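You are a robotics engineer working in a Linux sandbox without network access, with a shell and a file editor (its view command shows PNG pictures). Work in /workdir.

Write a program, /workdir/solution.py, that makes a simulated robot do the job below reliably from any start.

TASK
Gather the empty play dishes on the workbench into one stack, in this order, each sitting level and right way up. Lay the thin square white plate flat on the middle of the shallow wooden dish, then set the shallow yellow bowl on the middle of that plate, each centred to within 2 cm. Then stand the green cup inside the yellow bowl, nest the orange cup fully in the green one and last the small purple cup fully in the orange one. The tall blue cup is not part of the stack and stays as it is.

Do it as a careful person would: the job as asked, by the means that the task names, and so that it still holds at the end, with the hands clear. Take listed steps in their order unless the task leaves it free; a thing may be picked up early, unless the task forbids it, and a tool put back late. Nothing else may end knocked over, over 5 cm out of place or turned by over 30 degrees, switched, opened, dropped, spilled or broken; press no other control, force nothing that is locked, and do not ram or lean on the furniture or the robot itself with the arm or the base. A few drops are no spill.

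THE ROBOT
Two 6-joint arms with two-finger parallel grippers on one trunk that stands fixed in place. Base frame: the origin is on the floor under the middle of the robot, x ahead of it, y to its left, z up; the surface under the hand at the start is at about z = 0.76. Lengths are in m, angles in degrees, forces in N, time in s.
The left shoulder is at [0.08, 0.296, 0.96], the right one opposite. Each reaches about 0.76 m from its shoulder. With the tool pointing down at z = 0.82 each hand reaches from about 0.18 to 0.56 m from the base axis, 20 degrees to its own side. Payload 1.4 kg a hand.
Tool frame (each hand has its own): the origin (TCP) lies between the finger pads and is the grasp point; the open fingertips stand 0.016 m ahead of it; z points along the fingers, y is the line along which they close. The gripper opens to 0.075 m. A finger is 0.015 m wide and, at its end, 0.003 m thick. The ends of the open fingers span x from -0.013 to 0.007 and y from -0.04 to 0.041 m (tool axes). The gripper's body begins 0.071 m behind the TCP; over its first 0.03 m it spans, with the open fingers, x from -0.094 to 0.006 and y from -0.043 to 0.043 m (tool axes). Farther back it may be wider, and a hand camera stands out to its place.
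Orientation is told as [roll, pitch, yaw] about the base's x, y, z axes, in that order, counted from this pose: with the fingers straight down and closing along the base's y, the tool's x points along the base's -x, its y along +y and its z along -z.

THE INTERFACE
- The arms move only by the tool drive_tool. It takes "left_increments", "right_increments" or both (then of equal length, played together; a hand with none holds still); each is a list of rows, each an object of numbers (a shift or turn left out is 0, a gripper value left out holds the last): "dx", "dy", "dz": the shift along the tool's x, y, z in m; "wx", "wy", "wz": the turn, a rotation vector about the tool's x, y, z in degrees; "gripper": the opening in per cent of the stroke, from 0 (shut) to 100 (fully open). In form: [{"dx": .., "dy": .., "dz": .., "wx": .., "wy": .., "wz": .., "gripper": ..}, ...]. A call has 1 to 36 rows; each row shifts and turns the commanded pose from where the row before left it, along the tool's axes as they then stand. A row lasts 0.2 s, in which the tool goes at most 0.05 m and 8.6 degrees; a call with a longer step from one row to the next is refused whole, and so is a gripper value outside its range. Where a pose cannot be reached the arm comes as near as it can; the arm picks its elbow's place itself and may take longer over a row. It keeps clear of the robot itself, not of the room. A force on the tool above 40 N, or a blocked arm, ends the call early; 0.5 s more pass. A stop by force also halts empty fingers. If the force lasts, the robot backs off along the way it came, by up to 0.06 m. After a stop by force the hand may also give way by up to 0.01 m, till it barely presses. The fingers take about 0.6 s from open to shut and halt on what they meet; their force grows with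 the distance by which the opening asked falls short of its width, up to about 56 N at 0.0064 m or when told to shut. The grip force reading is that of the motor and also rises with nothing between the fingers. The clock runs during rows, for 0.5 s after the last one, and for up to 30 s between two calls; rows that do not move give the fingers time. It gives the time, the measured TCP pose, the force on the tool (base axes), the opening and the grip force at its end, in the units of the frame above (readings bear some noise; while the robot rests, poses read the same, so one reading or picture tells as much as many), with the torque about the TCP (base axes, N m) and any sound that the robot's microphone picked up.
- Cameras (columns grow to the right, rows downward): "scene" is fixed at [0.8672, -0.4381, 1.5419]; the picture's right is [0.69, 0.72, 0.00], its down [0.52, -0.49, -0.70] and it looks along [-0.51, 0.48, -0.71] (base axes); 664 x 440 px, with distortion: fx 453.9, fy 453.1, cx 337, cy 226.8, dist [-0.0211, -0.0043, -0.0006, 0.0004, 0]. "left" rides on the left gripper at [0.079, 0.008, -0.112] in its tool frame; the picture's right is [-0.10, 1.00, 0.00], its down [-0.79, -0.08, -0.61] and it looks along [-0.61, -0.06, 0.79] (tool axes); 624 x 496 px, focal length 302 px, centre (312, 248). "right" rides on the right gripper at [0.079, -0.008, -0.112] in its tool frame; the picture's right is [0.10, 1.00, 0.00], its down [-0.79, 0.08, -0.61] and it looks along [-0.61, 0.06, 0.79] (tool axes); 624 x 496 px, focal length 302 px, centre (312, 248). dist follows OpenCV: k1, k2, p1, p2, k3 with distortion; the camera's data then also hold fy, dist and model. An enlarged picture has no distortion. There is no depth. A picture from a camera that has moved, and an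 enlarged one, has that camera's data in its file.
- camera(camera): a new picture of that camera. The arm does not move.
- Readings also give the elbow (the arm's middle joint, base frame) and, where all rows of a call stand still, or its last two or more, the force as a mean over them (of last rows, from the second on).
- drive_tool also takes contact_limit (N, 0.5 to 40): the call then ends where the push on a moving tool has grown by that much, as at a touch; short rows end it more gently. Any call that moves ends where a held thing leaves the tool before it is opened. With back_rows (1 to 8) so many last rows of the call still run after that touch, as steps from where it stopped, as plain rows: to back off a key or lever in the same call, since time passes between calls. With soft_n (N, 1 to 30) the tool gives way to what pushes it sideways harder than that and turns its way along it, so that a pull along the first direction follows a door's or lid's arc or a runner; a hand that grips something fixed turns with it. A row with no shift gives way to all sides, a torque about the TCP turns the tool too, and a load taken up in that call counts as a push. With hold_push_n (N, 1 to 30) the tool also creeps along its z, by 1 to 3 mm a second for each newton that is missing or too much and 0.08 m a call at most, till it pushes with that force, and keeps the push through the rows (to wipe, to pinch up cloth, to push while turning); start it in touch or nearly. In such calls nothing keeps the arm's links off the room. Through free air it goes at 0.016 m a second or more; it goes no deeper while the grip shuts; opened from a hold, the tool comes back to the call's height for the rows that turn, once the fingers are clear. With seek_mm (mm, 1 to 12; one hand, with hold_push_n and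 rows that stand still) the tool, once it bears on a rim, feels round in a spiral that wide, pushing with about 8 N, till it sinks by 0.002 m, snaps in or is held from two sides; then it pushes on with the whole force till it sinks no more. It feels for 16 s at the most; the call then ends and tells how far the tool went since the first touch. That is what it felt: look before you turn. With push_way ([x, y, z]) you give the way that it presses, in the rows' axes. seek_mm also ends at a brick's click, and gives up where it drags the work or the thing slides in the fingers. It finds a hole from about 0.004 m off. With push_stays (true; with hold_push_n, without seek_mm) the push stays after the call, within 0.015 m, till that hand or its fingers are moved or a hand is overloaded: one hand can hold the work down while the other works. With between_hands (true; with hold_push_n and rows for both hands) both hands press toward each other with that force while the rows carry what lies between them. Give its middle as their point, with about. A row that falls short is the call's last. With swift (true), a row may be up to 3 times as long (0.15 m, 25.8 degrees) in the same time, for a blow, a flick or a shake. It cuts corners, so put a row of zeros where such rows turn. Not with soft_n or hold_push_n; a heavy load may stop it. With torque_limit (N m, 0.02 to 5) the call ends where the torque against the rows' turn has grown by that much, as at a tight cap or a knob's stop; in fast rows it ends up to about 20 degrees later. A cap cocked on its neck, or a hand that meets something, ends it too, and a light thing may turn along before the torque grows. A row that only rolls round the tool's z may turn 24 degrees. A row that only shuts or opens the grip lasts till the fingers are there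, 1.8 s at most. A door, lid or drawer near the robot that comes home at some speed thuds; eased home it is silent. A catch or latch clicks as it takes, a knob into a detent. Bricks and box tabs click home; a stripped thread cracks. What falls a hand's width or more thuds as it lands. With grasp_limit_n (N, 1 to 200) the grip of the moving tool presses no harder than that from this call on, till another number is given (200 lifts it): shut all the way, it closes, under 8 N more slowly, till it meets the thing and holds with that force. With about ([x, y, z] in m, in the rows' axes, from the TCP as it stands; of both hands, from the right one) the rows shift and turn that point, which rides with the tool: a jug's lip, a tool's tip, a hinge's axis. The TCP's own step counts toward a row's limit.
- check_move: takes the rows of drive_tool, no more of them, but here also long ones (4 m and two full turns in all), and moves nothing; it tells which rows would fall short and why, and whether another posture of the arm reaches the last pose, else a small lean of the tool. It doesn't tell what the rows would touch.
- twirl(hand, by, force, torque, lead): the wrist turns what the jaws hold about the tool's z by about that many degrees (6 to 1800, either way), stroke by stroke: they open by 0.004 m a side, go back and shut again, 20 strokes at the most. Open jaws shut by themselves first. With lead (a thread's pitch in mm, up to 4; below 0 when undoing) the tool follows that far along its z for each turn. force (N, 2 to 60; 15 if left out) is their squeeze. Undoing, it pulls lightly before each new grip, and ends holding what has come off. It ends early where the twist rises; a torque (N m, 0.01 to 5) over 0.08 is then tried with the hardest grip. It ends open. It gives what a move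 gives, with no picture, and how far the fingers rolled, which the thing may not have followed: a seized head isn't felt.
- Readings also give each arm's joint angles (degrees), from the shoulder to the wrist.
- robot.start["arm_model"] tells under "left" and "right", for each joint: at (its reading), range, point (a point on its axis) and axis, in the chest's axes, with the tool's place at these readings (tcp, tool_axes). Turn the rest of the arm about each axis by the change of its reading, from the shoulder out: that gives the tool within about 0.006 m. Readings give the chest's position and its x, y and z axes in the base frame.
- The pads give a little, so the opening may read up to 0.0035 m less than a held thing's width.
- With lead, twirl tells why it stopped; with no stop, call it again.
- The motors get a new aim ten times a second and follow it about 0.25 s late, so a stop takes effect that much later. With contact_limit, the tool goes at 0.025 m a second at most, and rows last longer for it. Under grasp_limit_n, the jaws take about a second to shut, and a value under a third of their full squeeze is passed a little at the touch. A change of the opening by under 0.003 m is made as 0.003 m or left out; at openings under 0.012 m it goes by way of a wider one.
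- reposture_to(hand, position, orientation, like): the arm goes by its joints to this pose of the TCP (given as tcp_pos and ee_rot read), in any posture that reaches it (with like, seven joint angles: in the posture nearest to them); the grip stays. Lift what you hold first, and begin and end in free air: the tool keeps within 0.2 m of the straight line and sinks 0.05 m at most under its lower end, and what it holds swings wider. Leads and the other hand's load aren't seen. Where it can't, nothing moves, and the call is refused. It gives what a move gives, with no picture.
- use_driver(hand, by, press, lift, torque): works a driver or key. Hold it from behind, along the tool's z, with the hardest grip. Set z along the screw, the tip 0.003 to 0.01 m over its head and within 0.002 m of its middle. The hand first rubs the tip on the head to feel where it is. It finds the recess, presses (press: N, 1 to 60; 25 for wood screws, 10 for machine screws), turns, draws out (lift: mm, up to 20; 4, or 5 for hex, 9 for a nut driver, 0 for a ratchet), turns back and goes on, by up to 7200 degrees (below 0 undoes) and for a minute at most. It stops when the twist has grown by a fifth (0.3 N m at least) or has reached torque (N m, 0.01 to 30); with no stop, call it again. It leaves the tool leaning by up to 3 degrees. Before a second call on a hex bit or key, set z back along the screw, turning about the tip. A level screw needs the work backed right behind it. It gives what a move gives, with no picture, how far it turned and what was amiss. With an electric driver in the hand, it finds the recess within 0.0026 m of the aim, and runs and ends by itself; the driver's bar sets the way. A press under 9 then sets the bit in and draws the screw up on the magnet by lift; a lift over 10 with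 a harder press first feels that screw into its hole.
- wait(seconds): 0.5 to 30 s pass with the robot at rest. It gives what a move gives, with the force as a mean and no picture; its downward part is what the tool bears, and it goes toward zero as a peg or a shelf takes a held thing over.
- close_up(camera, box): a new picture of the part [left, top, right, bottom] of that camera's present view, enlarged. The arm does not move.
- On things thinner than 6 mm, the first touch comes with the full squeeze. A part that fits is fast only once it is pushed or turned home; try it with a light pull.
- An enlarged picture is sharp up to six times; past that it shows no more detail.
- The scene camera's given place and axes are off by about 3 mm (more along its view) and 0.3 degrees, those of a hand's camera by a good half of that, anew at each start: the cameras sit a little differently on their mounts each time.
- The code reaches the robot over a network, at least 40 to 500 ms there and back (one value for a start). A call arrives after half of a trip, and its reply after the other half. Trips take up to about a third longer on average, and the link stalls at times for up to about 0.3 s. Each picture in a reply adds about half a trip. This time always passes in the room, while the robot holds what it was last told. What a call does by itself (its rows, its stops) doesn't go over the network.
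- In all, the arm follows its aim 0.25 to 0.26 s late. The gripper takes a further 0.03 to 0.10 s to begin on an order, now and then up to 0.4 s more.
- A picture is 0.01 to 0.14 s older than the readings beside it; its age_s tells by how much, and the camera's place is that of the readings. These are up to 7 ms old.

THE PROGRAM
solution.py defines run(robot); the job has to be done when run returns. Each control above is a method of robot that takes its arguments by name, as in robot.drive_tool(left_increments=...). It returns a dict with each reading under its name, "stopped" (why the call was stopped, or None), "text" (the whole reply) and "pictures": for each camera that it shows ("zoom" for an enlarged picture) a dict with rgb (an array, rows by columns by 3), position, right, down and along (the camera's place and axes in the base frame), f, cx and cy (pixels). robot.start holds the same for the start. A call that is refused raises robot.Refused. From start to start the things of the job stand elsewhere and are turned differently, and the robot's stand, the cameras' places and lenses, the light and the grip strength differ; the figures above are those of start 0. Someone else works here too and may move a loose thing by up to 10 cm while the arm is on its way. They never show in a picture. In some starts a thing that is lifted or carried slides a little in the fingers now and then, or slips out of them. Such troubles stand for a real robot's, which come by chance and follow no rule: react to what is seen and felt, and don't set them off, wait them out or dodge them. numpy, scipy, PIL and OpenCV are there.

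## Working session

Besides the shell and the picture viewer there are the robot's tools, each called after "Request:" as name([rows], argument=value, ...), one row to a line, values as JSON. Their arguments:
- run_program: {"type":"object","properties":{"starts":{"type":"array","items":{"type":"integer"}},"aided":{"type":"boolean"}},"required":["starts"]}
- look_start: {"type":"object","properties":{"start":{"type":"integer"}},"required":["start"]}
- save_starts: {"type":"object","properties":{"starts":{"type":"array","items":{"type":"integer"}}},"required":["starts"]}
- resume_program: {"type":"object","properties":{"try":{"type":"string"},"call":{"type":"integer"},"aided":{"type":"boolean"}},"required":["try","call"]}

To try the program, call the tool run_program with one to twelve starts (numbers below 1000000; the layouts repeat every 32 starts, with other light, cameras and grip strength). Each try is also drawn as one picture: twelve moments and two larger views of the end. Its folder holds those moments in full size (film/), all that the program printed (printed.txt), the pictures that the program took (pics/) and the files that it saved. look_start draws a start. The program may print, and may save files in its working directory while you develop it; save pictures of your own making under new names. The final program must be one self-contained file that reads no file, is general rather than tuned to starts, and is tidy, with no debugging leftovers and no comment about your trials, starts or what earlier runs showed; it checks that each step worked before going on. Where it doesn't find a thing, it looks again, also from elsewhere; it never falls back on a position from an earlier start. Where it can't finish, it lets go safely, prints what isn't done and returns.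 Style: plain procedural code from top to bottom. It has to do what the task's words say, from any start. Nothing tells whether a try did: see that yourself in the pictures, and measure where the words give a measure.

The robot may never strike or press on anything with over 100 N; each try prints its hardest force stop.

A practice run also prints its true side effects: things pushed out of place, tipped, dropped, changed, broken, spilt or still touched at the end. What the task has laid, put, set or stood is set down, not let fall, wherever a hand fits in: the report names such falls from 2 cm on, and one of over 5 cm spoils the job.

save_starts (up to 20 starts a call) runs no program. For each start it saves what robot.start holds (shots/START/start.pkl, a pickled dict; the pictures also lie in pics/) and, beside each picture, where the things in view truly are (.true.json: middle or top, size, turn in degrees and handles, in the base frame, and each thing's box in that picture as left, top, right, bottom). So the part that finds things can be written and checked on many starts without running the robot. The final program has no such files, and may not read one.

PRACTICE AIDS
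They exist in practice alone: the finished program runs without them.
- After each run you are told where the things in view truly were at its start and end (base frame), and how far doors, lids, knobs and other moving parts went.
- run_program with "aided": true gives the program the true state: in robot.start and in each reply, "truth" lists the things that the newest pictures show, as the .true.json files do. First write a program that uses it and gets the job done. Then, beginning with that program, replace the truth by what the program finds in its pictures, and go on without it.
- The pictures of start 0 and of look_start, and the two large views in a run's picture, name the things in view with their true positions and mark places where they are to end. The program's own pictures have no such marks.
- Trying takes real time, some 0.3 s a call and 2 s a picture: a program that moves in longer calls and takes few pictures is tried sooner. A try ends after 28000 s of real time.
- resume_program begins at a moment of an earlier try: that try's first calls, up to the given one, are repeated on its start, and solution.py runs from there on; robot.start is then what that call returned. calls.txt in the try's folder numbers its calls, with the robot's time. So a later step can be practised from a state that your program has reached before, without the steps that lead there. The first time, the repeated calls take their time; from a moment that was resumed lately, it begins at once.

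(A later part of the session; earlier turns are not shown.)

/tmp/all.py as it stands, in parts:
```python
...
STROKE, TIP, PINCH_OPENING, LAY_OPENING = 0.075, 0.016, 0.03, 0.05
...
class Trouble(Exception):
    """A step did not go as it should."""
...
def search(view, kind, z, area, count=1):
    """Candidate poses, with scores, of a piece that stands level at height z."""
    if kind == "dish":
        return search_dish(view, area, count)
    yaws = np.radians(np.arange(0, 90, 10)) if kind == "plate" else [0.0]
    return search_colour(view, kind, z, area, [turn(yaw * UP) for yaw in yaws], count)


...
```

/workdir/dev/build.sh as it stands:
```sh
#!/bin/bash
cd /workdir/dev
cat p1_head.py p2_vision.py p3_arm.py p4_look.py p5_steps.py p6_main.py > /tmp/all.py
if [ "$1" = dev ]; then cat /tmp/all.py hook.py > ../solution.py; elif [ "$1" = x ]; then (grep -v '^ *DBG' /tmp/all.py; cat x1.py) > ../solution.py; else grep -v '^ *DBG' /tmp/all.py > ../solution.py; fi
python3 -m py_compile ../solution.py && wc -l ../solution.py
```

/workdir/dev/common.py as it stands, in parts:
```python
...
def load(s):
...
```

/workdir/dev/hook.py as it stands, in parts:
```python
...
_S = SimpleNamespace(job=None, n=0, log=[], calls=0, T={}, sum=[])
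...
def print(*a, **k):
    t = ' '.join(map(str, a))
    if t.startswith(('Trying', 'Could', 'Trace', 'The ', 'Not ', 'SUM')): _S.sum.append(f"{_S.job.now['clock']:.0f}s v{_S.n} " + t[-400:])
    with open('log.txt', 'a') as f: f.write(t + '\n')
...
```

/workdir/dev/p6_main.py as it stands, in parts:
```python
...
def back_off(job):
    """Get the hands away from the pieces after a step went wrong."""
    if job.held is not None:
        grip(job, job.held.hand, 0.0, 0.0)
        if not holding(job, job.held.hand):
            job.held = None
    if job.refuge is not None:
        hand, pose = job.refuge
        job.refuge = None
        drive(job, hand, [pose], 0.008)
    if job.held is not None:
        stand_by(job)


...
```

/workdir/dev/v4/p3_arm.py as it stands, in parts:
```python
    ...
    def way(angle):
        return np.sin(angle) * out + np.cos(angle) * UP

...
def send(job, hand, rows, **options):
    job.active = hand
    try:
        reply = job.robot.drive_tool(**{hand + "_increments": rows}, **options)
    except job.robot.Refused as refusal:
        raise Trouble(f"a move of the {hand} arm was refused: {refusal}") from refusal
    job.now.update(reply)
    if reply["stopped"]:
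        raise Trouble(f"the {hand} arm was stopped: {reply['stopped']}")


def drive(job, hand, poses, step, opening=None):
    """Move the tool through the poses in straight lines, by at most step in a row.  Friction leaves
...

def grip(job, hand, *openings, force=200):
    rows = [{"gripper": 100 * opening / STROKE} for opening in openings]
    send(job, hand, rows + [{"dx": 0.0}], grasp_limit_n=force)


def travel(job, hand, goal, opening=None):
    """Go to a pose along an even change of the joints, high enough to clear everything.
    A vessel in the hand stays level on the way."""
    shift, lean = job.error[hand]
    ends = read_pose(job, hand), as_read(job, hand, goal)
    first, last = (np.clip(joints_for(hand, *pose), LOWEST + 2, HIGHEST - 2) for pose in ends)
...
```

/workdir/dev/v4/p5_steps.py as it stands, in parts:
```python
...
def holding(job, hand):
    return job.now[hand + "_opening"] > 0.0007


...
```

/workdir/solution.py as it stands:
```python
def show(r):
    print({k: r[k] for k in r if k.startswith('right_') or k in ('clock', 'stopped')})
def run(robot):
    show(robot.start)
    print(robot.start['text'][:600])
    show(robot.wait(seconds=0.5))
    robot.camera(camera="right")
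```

Request:
resume_program(try="066_start327", call=125)

```text
start 327: the program ran to its end; ended at 222 s after 2 calls; force stops 1, the hardest at 40 N; side effects: nest cup is still touched; picture: runs/068_start327/film.png
truly, at the start (base frame, m): art tile middle [0.5, -0.25, 0.862], turned 90.0 degrees; coin dish middle [0.46, -0.084, 0.766], turned 90.0 degrees; bubble trough middle [0.479, 0.067, 0.781], turned -67.0 degrees; big nesting cup middle [0.331, 0.151, 0.79], turned 25.0 degrees; bubble cup top [0.479, 0.067, 0.764], turned -67.0 degrees; middle nesting cup middle [0.315, -0.09, 0.788], turned 138.0 degrees; nest cup top [0.331, 0.151, 0.764], turned 25.0 degrees; small nesting cup middle [0.317, 0.033, 0.786], turned 2.0 degrees; nest cup top [0.315, -0.09, 0.764], turned 138.0 degrees; plastic cup middle [0.5, -0.25, 0.81], turned 90.0 degrees; game disc middle [0.64, 0.066, 0.791], turned -90.0 degrees; rechargeable cell middle [0.597, -0.345, 0.791], turned -90.0 degrees; disc stand middle [0.64, 0.066, 0.778], turned 90.0 degrees; circuit board contact flap middle [0.66, -0.452, 0.83], turned to -0.0 degrees (shut 0.0, open 115.0)
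truly, at the end (base frame, m): art tile middle [0.457, -0.082, 0.766], turned 81.0 degrees; coin dish middle [0.46, -0.083, 0.766], turned 90.0 degrees; bubble trough middle [0.458, -0.087, 0.789], turned -58.0 degrees; big nesting cup middle [0.459, -0.087, 0.807], turned -50.0 degrees; bubble cup top [0.458, -0.087, 0.772], turned -58.0 degrees; middle nesting cup middle [0.313, -0.094, 0.789], turned 135.0 degrees; nest cup top [0.458, -0.087, 0.781], turned -50.0 degrees; small nesting cup middle [0.317, 0.033, 0.786], turned 2.0 degrees; nest cup top [0.314, -0.094, 0.765], turned 135.0 degrees; plastic cup middle [0.5, -0.25, 0.81], turned 90.0 degrees; cell tester test button middle [0.61, -0.25, 0.789], slid to -0.0 (shut 0.0, open 0.003); disc polisher lid middle [0.656, -0.114, 0.849], turned to -0.0 degrees (shut 0.0, open 100.0); disc polisher middle [0.66, -0.114, 0.801], turned -90.0 degrees; disc polisher crank middle [0.66, -0.214, 0.822], turned to 0.0 degrees (shut 0.0, open 360.0); game disc middle [0.64, 0.066, 0.791], turned -90.0 degrees; rechargeable cell middle [0.597, -0.345, 0.791], turned -90.0 degrees
truly, parts that move: circuit board contact flap turns from 0 (shut) to 115 (open) degrees: -0 at the start, -0 to -0 on the way, -0 at the end; cell tester test button slides from 0 (shut) to 3 (open) mm: -0 at the start, -0 to -0 on the way, -0 at the end; disc polisher lid turns from 0 (shut) to 100 (open) degrees: -0 at the start, -0 to -0 on the way, -0 at the end; disc polisher crank turns from 0 (shut) to 360 (open) degrees: 0 at the start, 0 to 0 on the way, 0 at the end
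{'stopped': 'stopped in row 3 (right hand): the force on the tool passed its limit at 40 N (the readings are from after the stop); the commanded pose is now the measured one', 'clock': 220.4, 'right_tcp_pos': [0.284, -0.1051, 0.823], 'right_ee_rot': [-3.7, 13.0, 100.5], 'right_contact_force': [0.6, 0.6, 0.8], 'right_mean force': [-2.21, -0.93, 3.13], 'right_ft_torque': [-0.03, 0.02, -0.01], 'right_opening': 0.005, 'right_gripper_force': 55.7, 'right_joint angles': [53.8, 27.0, 0.0, 112.3, 47.0, 102.0, -46.4], 'right_elbow': [0.143, -0.1872, 1.1949]}
clock: 220.4
left_tcp_pos: [0.2782, 0.5063, 1.0705]
left_ee_rot: [-5.1, -23.1, 47.0]
left_contact_force: [1.0, -0.3, 0.0]
left_mean force: [1.01, 0.56, 0.44]
left_ft_torque: [0.01, 0.03, -0.01]
left_opening: 0.03
left_gripper_force: 0.0
left_joint angles: [-46.1, -2.5, 0.0, 86.7, 72.6, 85.2, 0.8]
left_elbow: [0.0659, 0.3059, 1.2238]
right_tcp_pos: [0.284, -0.1051, 0.823]
right_ee_rot: [-3.7, 13.0, 100.5]
right_contact_force: [0.6, 0.6, 0.8]
right_mean force: [-2.21, -0.93, 3.13]
right_ft_torque: [-0.03, 0.02, -0.01]
right_opening: 0.005
right_gripper_force: 55.7
right_joint angles: [53.8, 27.0
{'stopped': None, 'clock': 221.5, 'right_tcp_pos': [0.2841, -0.1051, 0.8229], 'right_ee_rot': [-3.7, 13.0, 100.5], 'right_contact_force': [-0.1, 0.0, 0.1], 'right_mean force': [-0.13, -0.11, 0.29], 'right_ft_torque': [-0.03, 0.01, -0.03], 'right_opening': 0.005, 'right_gripper_force': 56.2, 'right_joint angles': [53.8, 27.0, 0.0, 112.3, 47.0, 102.0, -46.4], 'right_elbow': [0.143, -0.1872, 1.1949]}
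```

```bash
cd /workdir; cat > /tmp/lay.txt <<'EOF'
065 312 .546 -.057 73 .538 -.052 76
065 313 .506 .039 107 .506 .047 -81
065 314 .461 .132 72 .463 .141 -112
065 315 .485 -.12 112 .474 -.121 112
065 316 .521 .116 83 .515 .125 83
065 317 .64 -.043 24 .632 -.042 -62
065 318 .563 -.095 86 .559 -.088 -3
065 319 .594 -.053 12 .589 -.062 108
065 320 .541 .136 173 .529 .137 78
065 321 .571 -.001 170 .573 -.01 176
065 322 .474 .007 122 .469 .018 118
065 323 .532 -.123 73 .522 -.124 79
066 324 .579 -.091 105 .572 -.088 13
066 325 .556 .114 -166 .552 .117 8
066 326 .565 .056 -151 .562 .05 113
066 327 .457 -.082 81 .46 -.083 90
066 328 .539 .048 107 .534 .059 13
066 329 .541 -.013 67 .53 -.009 162
066 330 .521 -.082 118 .519 -.071 -67
066 331 .516 .174 -178 .506 .174 -94
066 332 .565 .015 48 .566 .007 -121
066 333 .602 -.111 -166 .595 -.114 1
EOF
cat > /tmp/lay.py <<'EOF'
import glob,json,numpy as np,re
from scipy.spatial.transform import Rotation
cam={'right':np.array([[.1,1,0],[-.79,.08,-.61],[-.61,.06,.79]]),'left':np.array([[-.1,1,0],[-.79,-.08,-.61],[-.61,-.06,.79]])}
for l in open('/tmp/lay.txt'):
    run,st,*v=l.split(); px,py,pyaw,dx,dy,dyaw=map(float,v)
    fs=sorted(glob.glob(f'runs/{run}_start{st}/pics/*.json'))
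    fs=[f for f in fs if not f.split('/')[-1].startswith('000')]
    hands=[i for i,f in enumerate(fs) if re.search('left|right',f.split('/')[-1])]
    f=fs[hands[3]]; hand='left' if 'left' in f.split('/')[-1] else 'right'
    j=json.load(open(f)); A=np.array([j['right'],j['down'],j['along']]); R=A.T@cam[hand]
    side=np.sign(R[2,1]); b=(R[:,0]+R[:,2])[:2]; a0=np.round(np.degrees(np.arctan2(b[1],b[0]))/90)*90
    slant=abs((np.degrees(np.arctan2(R[1,2],R[0,2]))-a0+180)%360-180)
    a=a0+pyaw-90; q=dyaw+np.round((a-dyaw)/90)*90
    d=np.array([px-dx,py-dy])*1000; c,s=np.cos(np.radians(q)),np.sin(np.radians(q))
    print(st,hand,f'side {side:+.0f} slant {slant:3.0f} ahead {(q+180)%360-180:5.0f} along {d@[c,s]:6.1f} side*lat {side*(d@[-s,c]):6.1f} side*yaw {side*(a-q):5.0f}')
EOF
python3 /tmp/lay.py | sort -k4,4 -k6,6n; ls dev | tr '\n' ' '
```

```text
321 right side +1 slant  28 ahead    86 along    8.8 side*lat    2.6 side*yaw    -6
317 right side +1 slant  29 ahead    28 along    6.6 side*lat   -4.6 side*yaw    -4
319 right side +1 slant  30 ahead    18 along    7.5 side*lat    7.0 side*yaw    -6
323 left side +1 slant  30 ahead   -11 along    9.6 side*lat    2.9 side*yaw    -6
312 left side +1 slant  31 ahead   -14 along    9.0 side*lat   -2.9 side*yaw    -3
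329 left side +1 slant  31 ahead   -18 along   11.7 side*lat   -0.4 side*yaw    -5
332 right side +1 slant  46 ahead    59 along    6.3 side*lat    5.0 side*yaw   -11
327 right side +1 slant  60 ahead    90 along    1.0 side*lat    3.0 side*yaw    -9
322 left side -1 slant  29 ahead   -62 along   12.1 side*lat    0.7 side*yaw    -4
314 left side -1 slant  30 ahead  -112 along    9.1 side*lat   -1.5 side*yaw    -4
315 left side -1 slant  30 ahead   -68 along    3.2 side*lat  -10.6 side*yaw    -0
331 left side -1 slant  30 ahead    -4 along   10.0 side*lat   -0.7 side*yaw    -6
324 left side -1 slant  31 ahead   -77 along    4.5 side*lat   -6.1 side*yaw    -2
330 left side -1 slant  31 ahead   -67 along   10.9 side*lat    2.5 side*yaw    -5
320 left side -1 slant  32 ahead   -12 along   11.9 side*lat   -1.5 side*yaw    -5
316 left side -1 slant  33 ahead   -97 along    8.2 side*lat   -7.1 side*yaw    -0
318 left side -1 slant  44 ahead   -93 along    6.8 side*lat   -4.4 side*yaw     1
326 right side -1 slant  44 ahead    23 along    5.1 side*lat   -4.4 side*yaw    -6
325 right side -1 slant  45 ahead     8 along    3.5 side*lat    3.5 side*yaw    -6
313 left side -1 slant  46 ahead   -81 along    7.9 side*lat    1.3 side*yaw    -8
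333 right side -1 slant  46 ahead     1 along    7.1 side*lat   -2.9 side*yaw   -13
328 left side -1 slant  47 ahead   -77 along   11.8 side*lat   -2.4 side*yaw    -4
bench.py bench2.py bench3.py build.sh col.py common.py e1.py e2.py e3.py ed.py f.png fails.py fing.py force.py g.png hook.py hs.py kin.py l.png lg.sh lib0.py lq.sh p1_head.py p2_vision.py p3_arm.py p4_look.py p5_steps.py p6_main.py reach.py reach2.py scene0.png scene1.png scene2.png scene3.png show.py st.sh t1.py t10.py t11.py t12.py t13.py t14.py t15.py t16.py t17.py t18.py t19.py t2.py t20.py t21.py t22.py t23.py t24.py t25.py t26.py t27.py t28.py t29.py t3.py t30.py t31.py t32.py t33.py t34.py t35.py t36.py t37.py t38.py t39.py t4.py t40.py t41.py t42.py t43.py t44.py t45.py t46.py t47.py t48.py t49.py t5.py t50.py t6.py t7.py t8.py t9.py v.py v1 v2 v3 v4 vis1.py x1.py z.png zoom.py zoomfit.py 
```

```bash
cd /workdir/dev; grep -l "lstsq\|polyfit" t*.py; cat force.py; diff <(sed -n '/^def lay_poses/,/^def plan_lay/p' v3/p5_steps.py) <(sed -n '/^def lay_poses/,/^def plan_lay/p' p5_steps.py); ls -lt t4*.py t3*.py | head -22
```

```text
_wc, _lay, _lp = worth_nudging, lay_plate, lay_poses
_S.returned = 0; _S.off = 0
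def lay_poses(seat, quarter, slope, hold):
    flat = seat[1] @ turn(quarter * np.pi / 2 * UP)
    return _lp(shifted(seat, _S.off * flat[:, 1]), quarter, slope, hold)
def worth_nudging(job):
    if stacked(job) == ['plate'] and job.held is None:
        T = _S.T; d = (np.array(T['plate']['centre']) - T['dish']['centre']) * 1000
        print('SUM', f"seen {tilt_of(job.things['plate'][1]):.1f} off {d} yaw {(T['plate']['yaw']-T['dish']['yaw']+45)%90-45:.0f} tilt {T['plate']['tilt']} dish {T['dish']['centre']}")
    return _wc(job)
def lay_plate(job):
    if not _S.returned and FORCE_RETURN:
        _S.returned = 1; stand_by(job); return_plate(job); raise Trouble('forced return')
    _S.off = FORCE_OFF * (1 if int(job.eye[0] * 1e4) % 2 else -1)
    _lay(job)
_lpd = let_plate_down
def let_plate_down(job, poses):
    scene_view(job); T = _S.T; e = compose(tool(job, job.held.hand), job.held.pose)
    d = np.array(T['plate']['centre']) - T['dish']['centre'] - (placed(e, 0.002 * UP) - job.things['dish'][0] - 0.006 * UP)
    F = turn(yaw_of(e[1]) * UP); side = np.sign(inverse(job.held.pose)[0][1])
    print('SUM', f"stood err {d @ F * [1, side, 1] * 1000} tilt {T['plate']['tilt']} / {tilt_of(e[1]):.0f}")
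    _lpd(job, poses)
def take_vessel(job, kind): raise KeyboardInterrupt
_run2 = _run
def _run(robot):
    try: _run2(robot)
    except KeyboardInterrupt: pass
FORCE_RETURN = False
FORCE_OFF = 0.022
5c5
<     # Resting on one finger, the plate slides ahead and slews as it sinks; it starts short and askew by that much.
---
>     # Resting on one finger, the plate slides and slews as it sinks; it starts short and askew by that much.
7c7
<     flat = seat[1] @ turn((quarter * np.pi / 2 + side * np.radians(9)) * UP)
---
>     flat = seat[1] @ turn((quarter * np.pi / 2 + 0.26 * side * slope) * UP)
10c10
<     edge = seat[0] + (PLATE_HALF - 0.01 - 0.015 * slope) * ahead
---
>     edge = seat[0] + flat @ [PLATE_HALF - 0.008 - 0.021 * slope, -0.0045 * side * slope, 0]
-rw-r--r-- 1 agent agent  680 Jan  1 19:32 t47.py
-rw-r--r-- 1 agent agent 2412 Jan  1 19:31 t49.py
-rw-r--r-- 1 agent agent  753 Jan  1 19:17 t48.py
-rw-r--r-- 1 agent agent  590 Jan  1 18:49 t46.py
-rw-r--r-- 1 agent agent 1384 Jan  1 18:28 t41.py
-rw-r--r-- 1 agent agent 1968 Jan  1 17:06 t45.py
-rw-r--r-- 1 agent agent 1894 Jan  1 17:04 t44.py
-rw-r--r-- 1 agent agent 2019 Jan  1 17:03 t43.py
-rw-r--r-- 1 agent agent  808 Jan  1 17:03 t42.py
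-rw-r--r-- 1 agent agent 1228 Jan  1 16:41 t40.py
-rw-r--r-- 1 agent agent 1790 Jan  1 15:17 t39.py
-rw-r--r-- 1 agent agent  654 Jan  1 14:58 t38.py
-rw-r--r-- 1 agent agent  805 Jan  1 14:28 t36.py
-rw-r--r-- 1 agent agent  831 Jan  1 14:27 t37.py
-rw-r--r-- 1 agent agent 1821 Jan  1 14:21 t35.py
-rw-r--r-- 1 agent agent  679 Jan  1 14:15 t34.py
-rw-r--r-- 1 agent agent  830 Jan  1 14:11 t33.py
-rw-r--r-- 1 agent agent  807 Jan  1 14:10 t32.py
-rw-r--r-- 1 agent agent 1936 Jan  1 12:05 t31.py
-rw-r--r-- 1 agent agent 1772 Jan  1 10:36 t30.py
-rw-r--r-- 1 agent agent 1419 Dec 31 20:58 t4.py
-rw-r--r-- 1 agent agent  869 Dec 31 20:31 t3.py
```

```bash
cd /workdir; for r in 056 057 058 059 060 061; do for d in runs/${r}_start*; do echo "$d $(grep -h 'edge = seat' $d/solution.py | tr -s ' ' | cut -c1-95) $(grep -h '^FORCE_OFF' $d/solution.py)"; done | awk 'NR==1'; for d in runs/${r}_start*; do echo "  ${d#*start} $(grep -h 'SUM' $d/printed.txt | sed 's/.*SUM//' | sed 's/dish.*//' | head -2 | tr '\n' '|' | tr -s ' ' | cut -c1-150)"; done; done
```

```text
runs/056_start302  edge = seat[0] + (PLATE_HALF - 0.01 - 0.015 * slope) * ahead 
  302 
  305 
  310 
runs/057_start*  
  * 
runs/058_start203  edge = seat[0] + flat @ [PLATE_HALF - 0.008 - 0.021 * slope, -0.0045 * side * slope, 0] 
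  203 
  227 
  300  extent 59.0 off [3. 8. 0.] yaw -8.0 tilt 0 | extent 58.3 off [3. 7. 0.] yaw -8.0 tilt 0 |
  302 
  305  extent 59.5 off [9. 3. 0.] yaw 6.0 tilt 0 | extent 57.4 off [8. 2. 0.] yaw 6.0 tilt 0 |
  310  extent 55.3 off [1. 4. 0.] yaw -8.0 tilt 0 | extent 55.1 off [1. 4. 0.] yaw -8.0 tilt 0 |
runs/059_start213  edge = seat[0] + flat @ [PLATE_HALF - 0.008 - 0.021 * slope, -0.0045 * side * slope, 0] 
  213  extent 58.2 off [4. 7. 0.] yaw -11.0 tilt 0 |
  216  extent 60.5 off [10. -1. 0.] yaw -8.0 tilt 0 |
  219  extent 57.5 off [ 7. -10. 0.] yaw -1.0 tilt 0 |
  226  extent 56.4 off [6. 2. 0.] yaw -6.0 tilt 0 |
  227  extent 51.6 off [ 6. -1. 0.] yaw 1.0 tilt 0 |
  230  extent 50.7 off [2. 6. 0.] yaw 1.0 tilt 0 |
  300  extent 58.3 off [2. 8. 0.] yaw -7.0 tilt 0 |
  302  extent 66.2 off [16. 3. 4.] yaw 16.0 tilt 5 |
  305  extent 58.2 off [9. 2. 0.] yaw 5.0 tilt 0 |
  310  extent 54.5 off [3. 3. 0.] yaw -7.0 tilt 0 |
runs/060_start200  edge = seat[0] + flat @ [PLATE_HALF - 0.008 - 0.021 * slope, -0.0045 * side * slope, 0] FORCE_OFF = 0.017
  200  beyond -3.6 off [-9. 6. 0.] yaw -4 tilt 0 |
  201  beyond -0.4 off [10. 0. 0.] yaw -8 tilt 0 |
  202  beyond -1.2 off [ 6. -9. 0.] yaw -7 tilt 0 |
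  204  beyond 1.8 off [-8. 4. 4.] yaw -13 tilt 4 | beyond -1.1 off [-7. 3. 0.] yaw -13 tilt 0 |
  205  beyond 2.0 off [ 5. -10. 4.] yaw 12 tilt 4 | beyond 2.1 off [ 5. -10. 4.] yaw 12 tilt 4 |
  207  beyond -1.0 off [ 5. -12. 0.] yaw 9 tilt 0 |
  302  beyond 17.4 off [27. 0. 5.] yaw 17 tilt 5 | beyond 16.5 off [27. 0. 5.] yaw 17 tilt 5 |
  310  beyond -0.3 off [10. -6. 0.] yaw -6 tilt 0 |
runs/061_start228  edge = seat[0] + flat @ [PLATE_HALF - 0.008 - 0.021 * slope, -0.0045 * side * slope, 0] FORCE_OFF = 0.0
  228  stood err [-2.9 6.7 2.4] tilt 40 / 40| beyond -11.8 off [-4. 3. 0.] yaw 0 tilt 0 |
  231  stood err [2.3 4.6 4.2] tilt 62 / 61| beyond -6.0 off [-5. 8. 0.] yaw -3 tilt 0 |
  243  stood err [0.4 4.7 2.2] tilt 40 / 40| beyond -5.0 off [-7. 2. 0.] yaw -5 tilt 0 |
  270  stood err [-0.3 0.2 1.1] tilt 46 / 47| beyond -10.7 off [ 1. -5. 0.] yaw 2 tilt 0 |
  286  stood err [-1.3 -0.3 1.5] tilt 40 / 40| beyond -7.7 off [ 2. -4. 0.] yaw 7 tilt 0 |
  302  stood err [-0.6 -0.1 0.6] tilt 60 / 61| beyond -6.3 off [-1. -8. 0.] yaw 3 tilt 0 |grep: runs/057_start*/solution.py: No such file or directory
grep: runs/057_start*/solution.py: No such file or directory
grep: runs/057_start*/printed.txt: No such file or directory
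```

```bash
cd /workdir/dev; cat > /tmp/e.py <<'EOF'
def sub(f,a,b):
    s=open(f).read(); assert s.count(a)==1,(f,a); open(f,'w').write(s.replace(a,b))
sub('p3_arm.py','''    if reply["stopped"]:
        raise''','''    if reply["stopped"]:
        job.lead[hand] = np.zeros(6)
        raise''')
sub('p3_arm.py','''def grip(job, hand, *openings, force=200):
    rows = [{"gripper": 100 * opening / STROKE} for opening in openings]
    send(job, hand, rows + [{"dx": 0.0}], grasp_limit_n=force)
''','''def grip(job, hand, *openings, force=200):
    """Take the fingers through these openings.  The jolt of their touch may stop them once on the way."""
    rows = [{"gripper": 100 * opening / STROKE} for opening in openings] + [{"dx": 0.0}]
    try:
        send(job, hand, rows, grasp_limit_n=force)
    except Trouble:
        to_go = abs(np.array(openings) - openings[-1])
        done = (to_go > abs(job.now[hand + "_opening"] - openings[-1])).sum()
        send(job, hand, rows[done:], grasp_limit_n=force)
''')
sub('p6_main.py','''        job.refuge = None
        drive(job, hand, [pose], 0.008)
''','''        job.refuge = None
        if job.held is None and holding(job, hand) and job.now[hand + "_opening"] < PINCH_OPENING / 2:
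            grip(job, hand, PINCH_OPENING)
        drive(job, hand, [pose], 0.008)
''')
sub('p5_steps.py','(quarter * np.pi / 2 + 0.26 * side * slope)','(quarter * np.pi / 2 + 0.32 * side * slope)')
sub('p5_steps.py','PLATE_HALF - 0.008 - 0.021 * slope','PLATE_HALF - 0.0115 - 0.021 * slope')
EOF
python3 /tmp/e.py; ./build.sh dev
cat >> ../solution.py <<'EOF'


# test only: cut the first shutting of each grasp short and report a stop
_send2 = send
def send(job, hand, rows, **options):
    by = _sys._getframe(2).f_code.co_name
    if by in ('pinch_vessel', 'take_plate') and 'gripper' in rows[0] and 'grasp_limit_n' in options and not getattr(_S, 'cut', 0):
        _S.cut = 1
        _send2(job, hand, rows[:4 if by == 'take_plate' else 3], **options)
        print('SUM cut', by)
        raise Trouble('test stop')
    _S.cut = 0
    _send2(job, hand, rows, **options)
EOF
```

```text
1738 ../solution.py
```

Request:
run_program(starts=[327,295], aided=true)

```text
start 327: the program ran to its end; ended at 373 s after 214 calls; force stops 0; side effects: none; picture: runs/069_start327/film.png
truly, at the start (base frame, m): art tile middle [0.5, -0.25, 0.862], turned 90.0 degrees; coin dish middle [0.46, -0.084, 0.766], turned 90.0 degrees; bubble trough middle [0.479, 0.067, 0.781], turned -67.0 degrees; big nesting cup middle [0.331, 0.151, 0.79], turned 25.0 degrees; bubble cup top [0.479, 0.067, 0.764], turned -67.0 degrees; middle nesting cup middle [0.315, -0.09, 0.788], turned 138.0 degrees; nest cup top [0.331, 0.151, 0.764], turned 25.0 degrees; small nesting cup middle [0.317, 0.033, 0.786], turned 2.0 degrees; nest cup top [0.315, -0.09, 0.764], turned 138.0 degrees; plastic cup middle [0.5, -0.25, 0.81], turned 90.0 degrees; game disc middle [0.64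, 0.066, 0.791], turned -90.0 degrees; rechargeable cell middle [0.597, -0.345, 0.791], turned -90.0 degrees; disc stand middle [0.64, 0.066, 0.778], turned 90.0 degrees; circuit board contact flap middle [0.66, -0.452, 0.83], turned to -0.0 degrees (shut 0.0, open 115.0)
truly, at the end (base frame, m): art tile middle [0.461, -0.082, 0.766], turned 85.0 degrees; coin dish middle [0.46, -0.084, 0.766], turned 90.0 degrees; bubble trough middle [0.456, -0.083, 0.789], turned -58.0 degrees; big nesting cup middle [0.457, -0.083, 0.807], turned 16.0 degrees; bubble cup top [0.456, -0.083, 0.772], turned -58.0 degrees; middle nesting cup middle [0.456, -0.084, 0.809], turned 65.0 degrees; nest cup top [0.456, -0.084, 0.78], turned 16.0 degrees; small nesting cup middle [0.457, -0.082, 0.811], turned -15.0 degrees; nest cup top [0.455, -0.084, 0.785], turned 65.0 degrees; plastic cup middle [0.5, -0.25, 0.81], turned 90.0 degrees
truly, parts that move: circuit board contact flap turns from 0 (shut) to 115 (open) degrees: -0 at the start, -0 to -0 on the way, -0 at the end; cell tester test button slides from 0 (shut) to 3 (open) mm: -0 at the start, -0 to -0 on the way, -0 at the end; disc polisher crank turns from 0 (shut) to 360 (open) degrees: 0 at the start, 0 to 0 on the way, 0 at the end; cell tester contact flap turns from 0 (shut) to 115 (open) degrees: -0 at the start, -0 to -0 on the way, -0 at the end; disc polisher lid turns from 0 (shut) to 100 (open) degrees: -0 at the start, -0 to -0 on the way, -0 at the end; circuit board power switch turns from 0 (shut) to 50 (open) degrees: -0 at the start, -0 to -0 on the way, -0 at the end; orange bench drawer slides from 0 (shut) to 400 (open) mm: 0 at the start, 0 to 0 on the way, 0 at the end; counting coin bank reset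 button slides from 0 (shut) to 3 (open) mm: -0 at the start, -0 to -0 on the way, -0 at the end
36s v15 SUM cut take_plate
104s v23 SUM cut pinch_vessel
167s v32 SUM cut pinch_vessel
224s v43 SUM cut pinch_vessel
287s v53 SUM cut pinch_vessel
336s v61 SUM cut pinch_vessel
373s v68 The stack is complete.

start 295: the program ran to its end; ended at 312 s after 182 calls; force stops 0; side effects: none; picture: runs/069_start295/film.png
truly, at the start (base frame, m): art tile middle [0.5, -0.25, 0.862], turned 90.0 degrees; coin dish middle [0.46, -0.084, 0.766], turned 90.0 degrees; bubble trough middle [0.479, 0.067, 0.781], turned -67.0 degrees; big nesting cup middle [0.331, 0.151, 0.79], turned 25.0 degrees; bubble cup top [0.479, 0.067, 0.764], turned -67.0 degrees; middle nesting cup middle [0.315, -0.09, 0.788], turned 138.0 degrees; nest cup top [0.331, 0.151, 0.764], turned 25.0 degrees; small nesting cup middle [0.317, 0.033, 0.786], turned 2.0 degrees; nest cup top [0.315, -0.09, 0.764], turned 138.0 degrees; plastic cup middle [0.5, -0.25, 0.81], turned 90.0 degrees; game disc middle [0.64, 0.066, 0.791], turned -90.0 degrees; disc stand middle [0.64, 0.066, 0.778], turned 90.0 degrees; rechargeable cell middle [0.597, -0.345, 0.791], turned -90.0 degrees; circuit board contact flap middle [0.66, -0.452, 0.83], turned to -0.0 degrees (shut 0.0, open 115.0)
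truly, at the end (base frame, m): art tile middle [0.463, -0.082, 0.766], turned 80.0 degrees; coin dish middle [0.46, -0.084, 0.766], turned 90.0 degrees; bubble trough middle [0.469, -0.087, 0.789], turned -59.0 degrees; big nesting cup middle [0.469, -0.087, 0.807], turned -47.0 degrees; bubble cup top [0.469, -0.087, 0.772], turned -59.0 degrees; middle nesting cup middle [0.47, -0.086, 0.809], turned 156.0 degrees; nest cup top [0.469, -0.088, 0.78], turned -47.0 degrees; small nesting cup middle [0.47, -0.085, 0.81], turned -14.0 degrees; nest cup top [0.47, -0.087, 0.784], turned 156.0 degrees; plastic cup middle [0.5, -0.25, 0.81], turned 90.0 degrees
truly, parts that move: circuit board contact flap turns from 0 (shut) to 115 (open) degrees: -0 at the start, -0 to -0 on the way, -0 at the end; cell tester test button slides from 0 (shut) to 3 (open) mm: -0 at the start, -0 to -0 on the way, -0 at the end; disc polisher crank turns from 0 (shut) to 360 (open) degrees: 0 at the start, 0 to 0 on the way, 0 at the end; cell tester contact flap turns from 0 (shut) to 115 (open) degrees: -0 at the start, -0 to -0 on the way, -0 at the end; disc polisher lid turns from 0 (shut) to 100 (open) degrees: -0 at the start, -0 to -0 on the way, -0 at the end; circuit board power switch turns from 0 (shut) to 50 (open) degrees: -0 at the start, -0 to -0 on the way, -0 at the end; orange bench drawer slides from 0 (shut) to 400 (open) mm: 0 at the start, 0 to 0 on the way, 0 at the end; counting coin bank reset button slides from 0 (shut) to 3 (open) mm: -0 at the start, -0 to -0 on the way, -0 at the end
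32s v12 SUM cut take_plate
96s v20 SUM cut pinch_vessel
159s v29 SUM cut pinch_vessel
221s v40 SUM cut pinch_vessel
276s v50 SUM cut pinch_vessel
312s v57 The stack is complete.
```

```bash
cd /workdir; dev/build.sh; awk 'length>120{print FILENAME": "FNR": "length}' solution.py; grep -c "DBG\|truth\|_S\." solution.py; mkdir -p dev/v5; cp dev/p*.py dev/v5/; cp solution.py /tmp/final_070.py
```

```text
1671 ../solution.py
0
```

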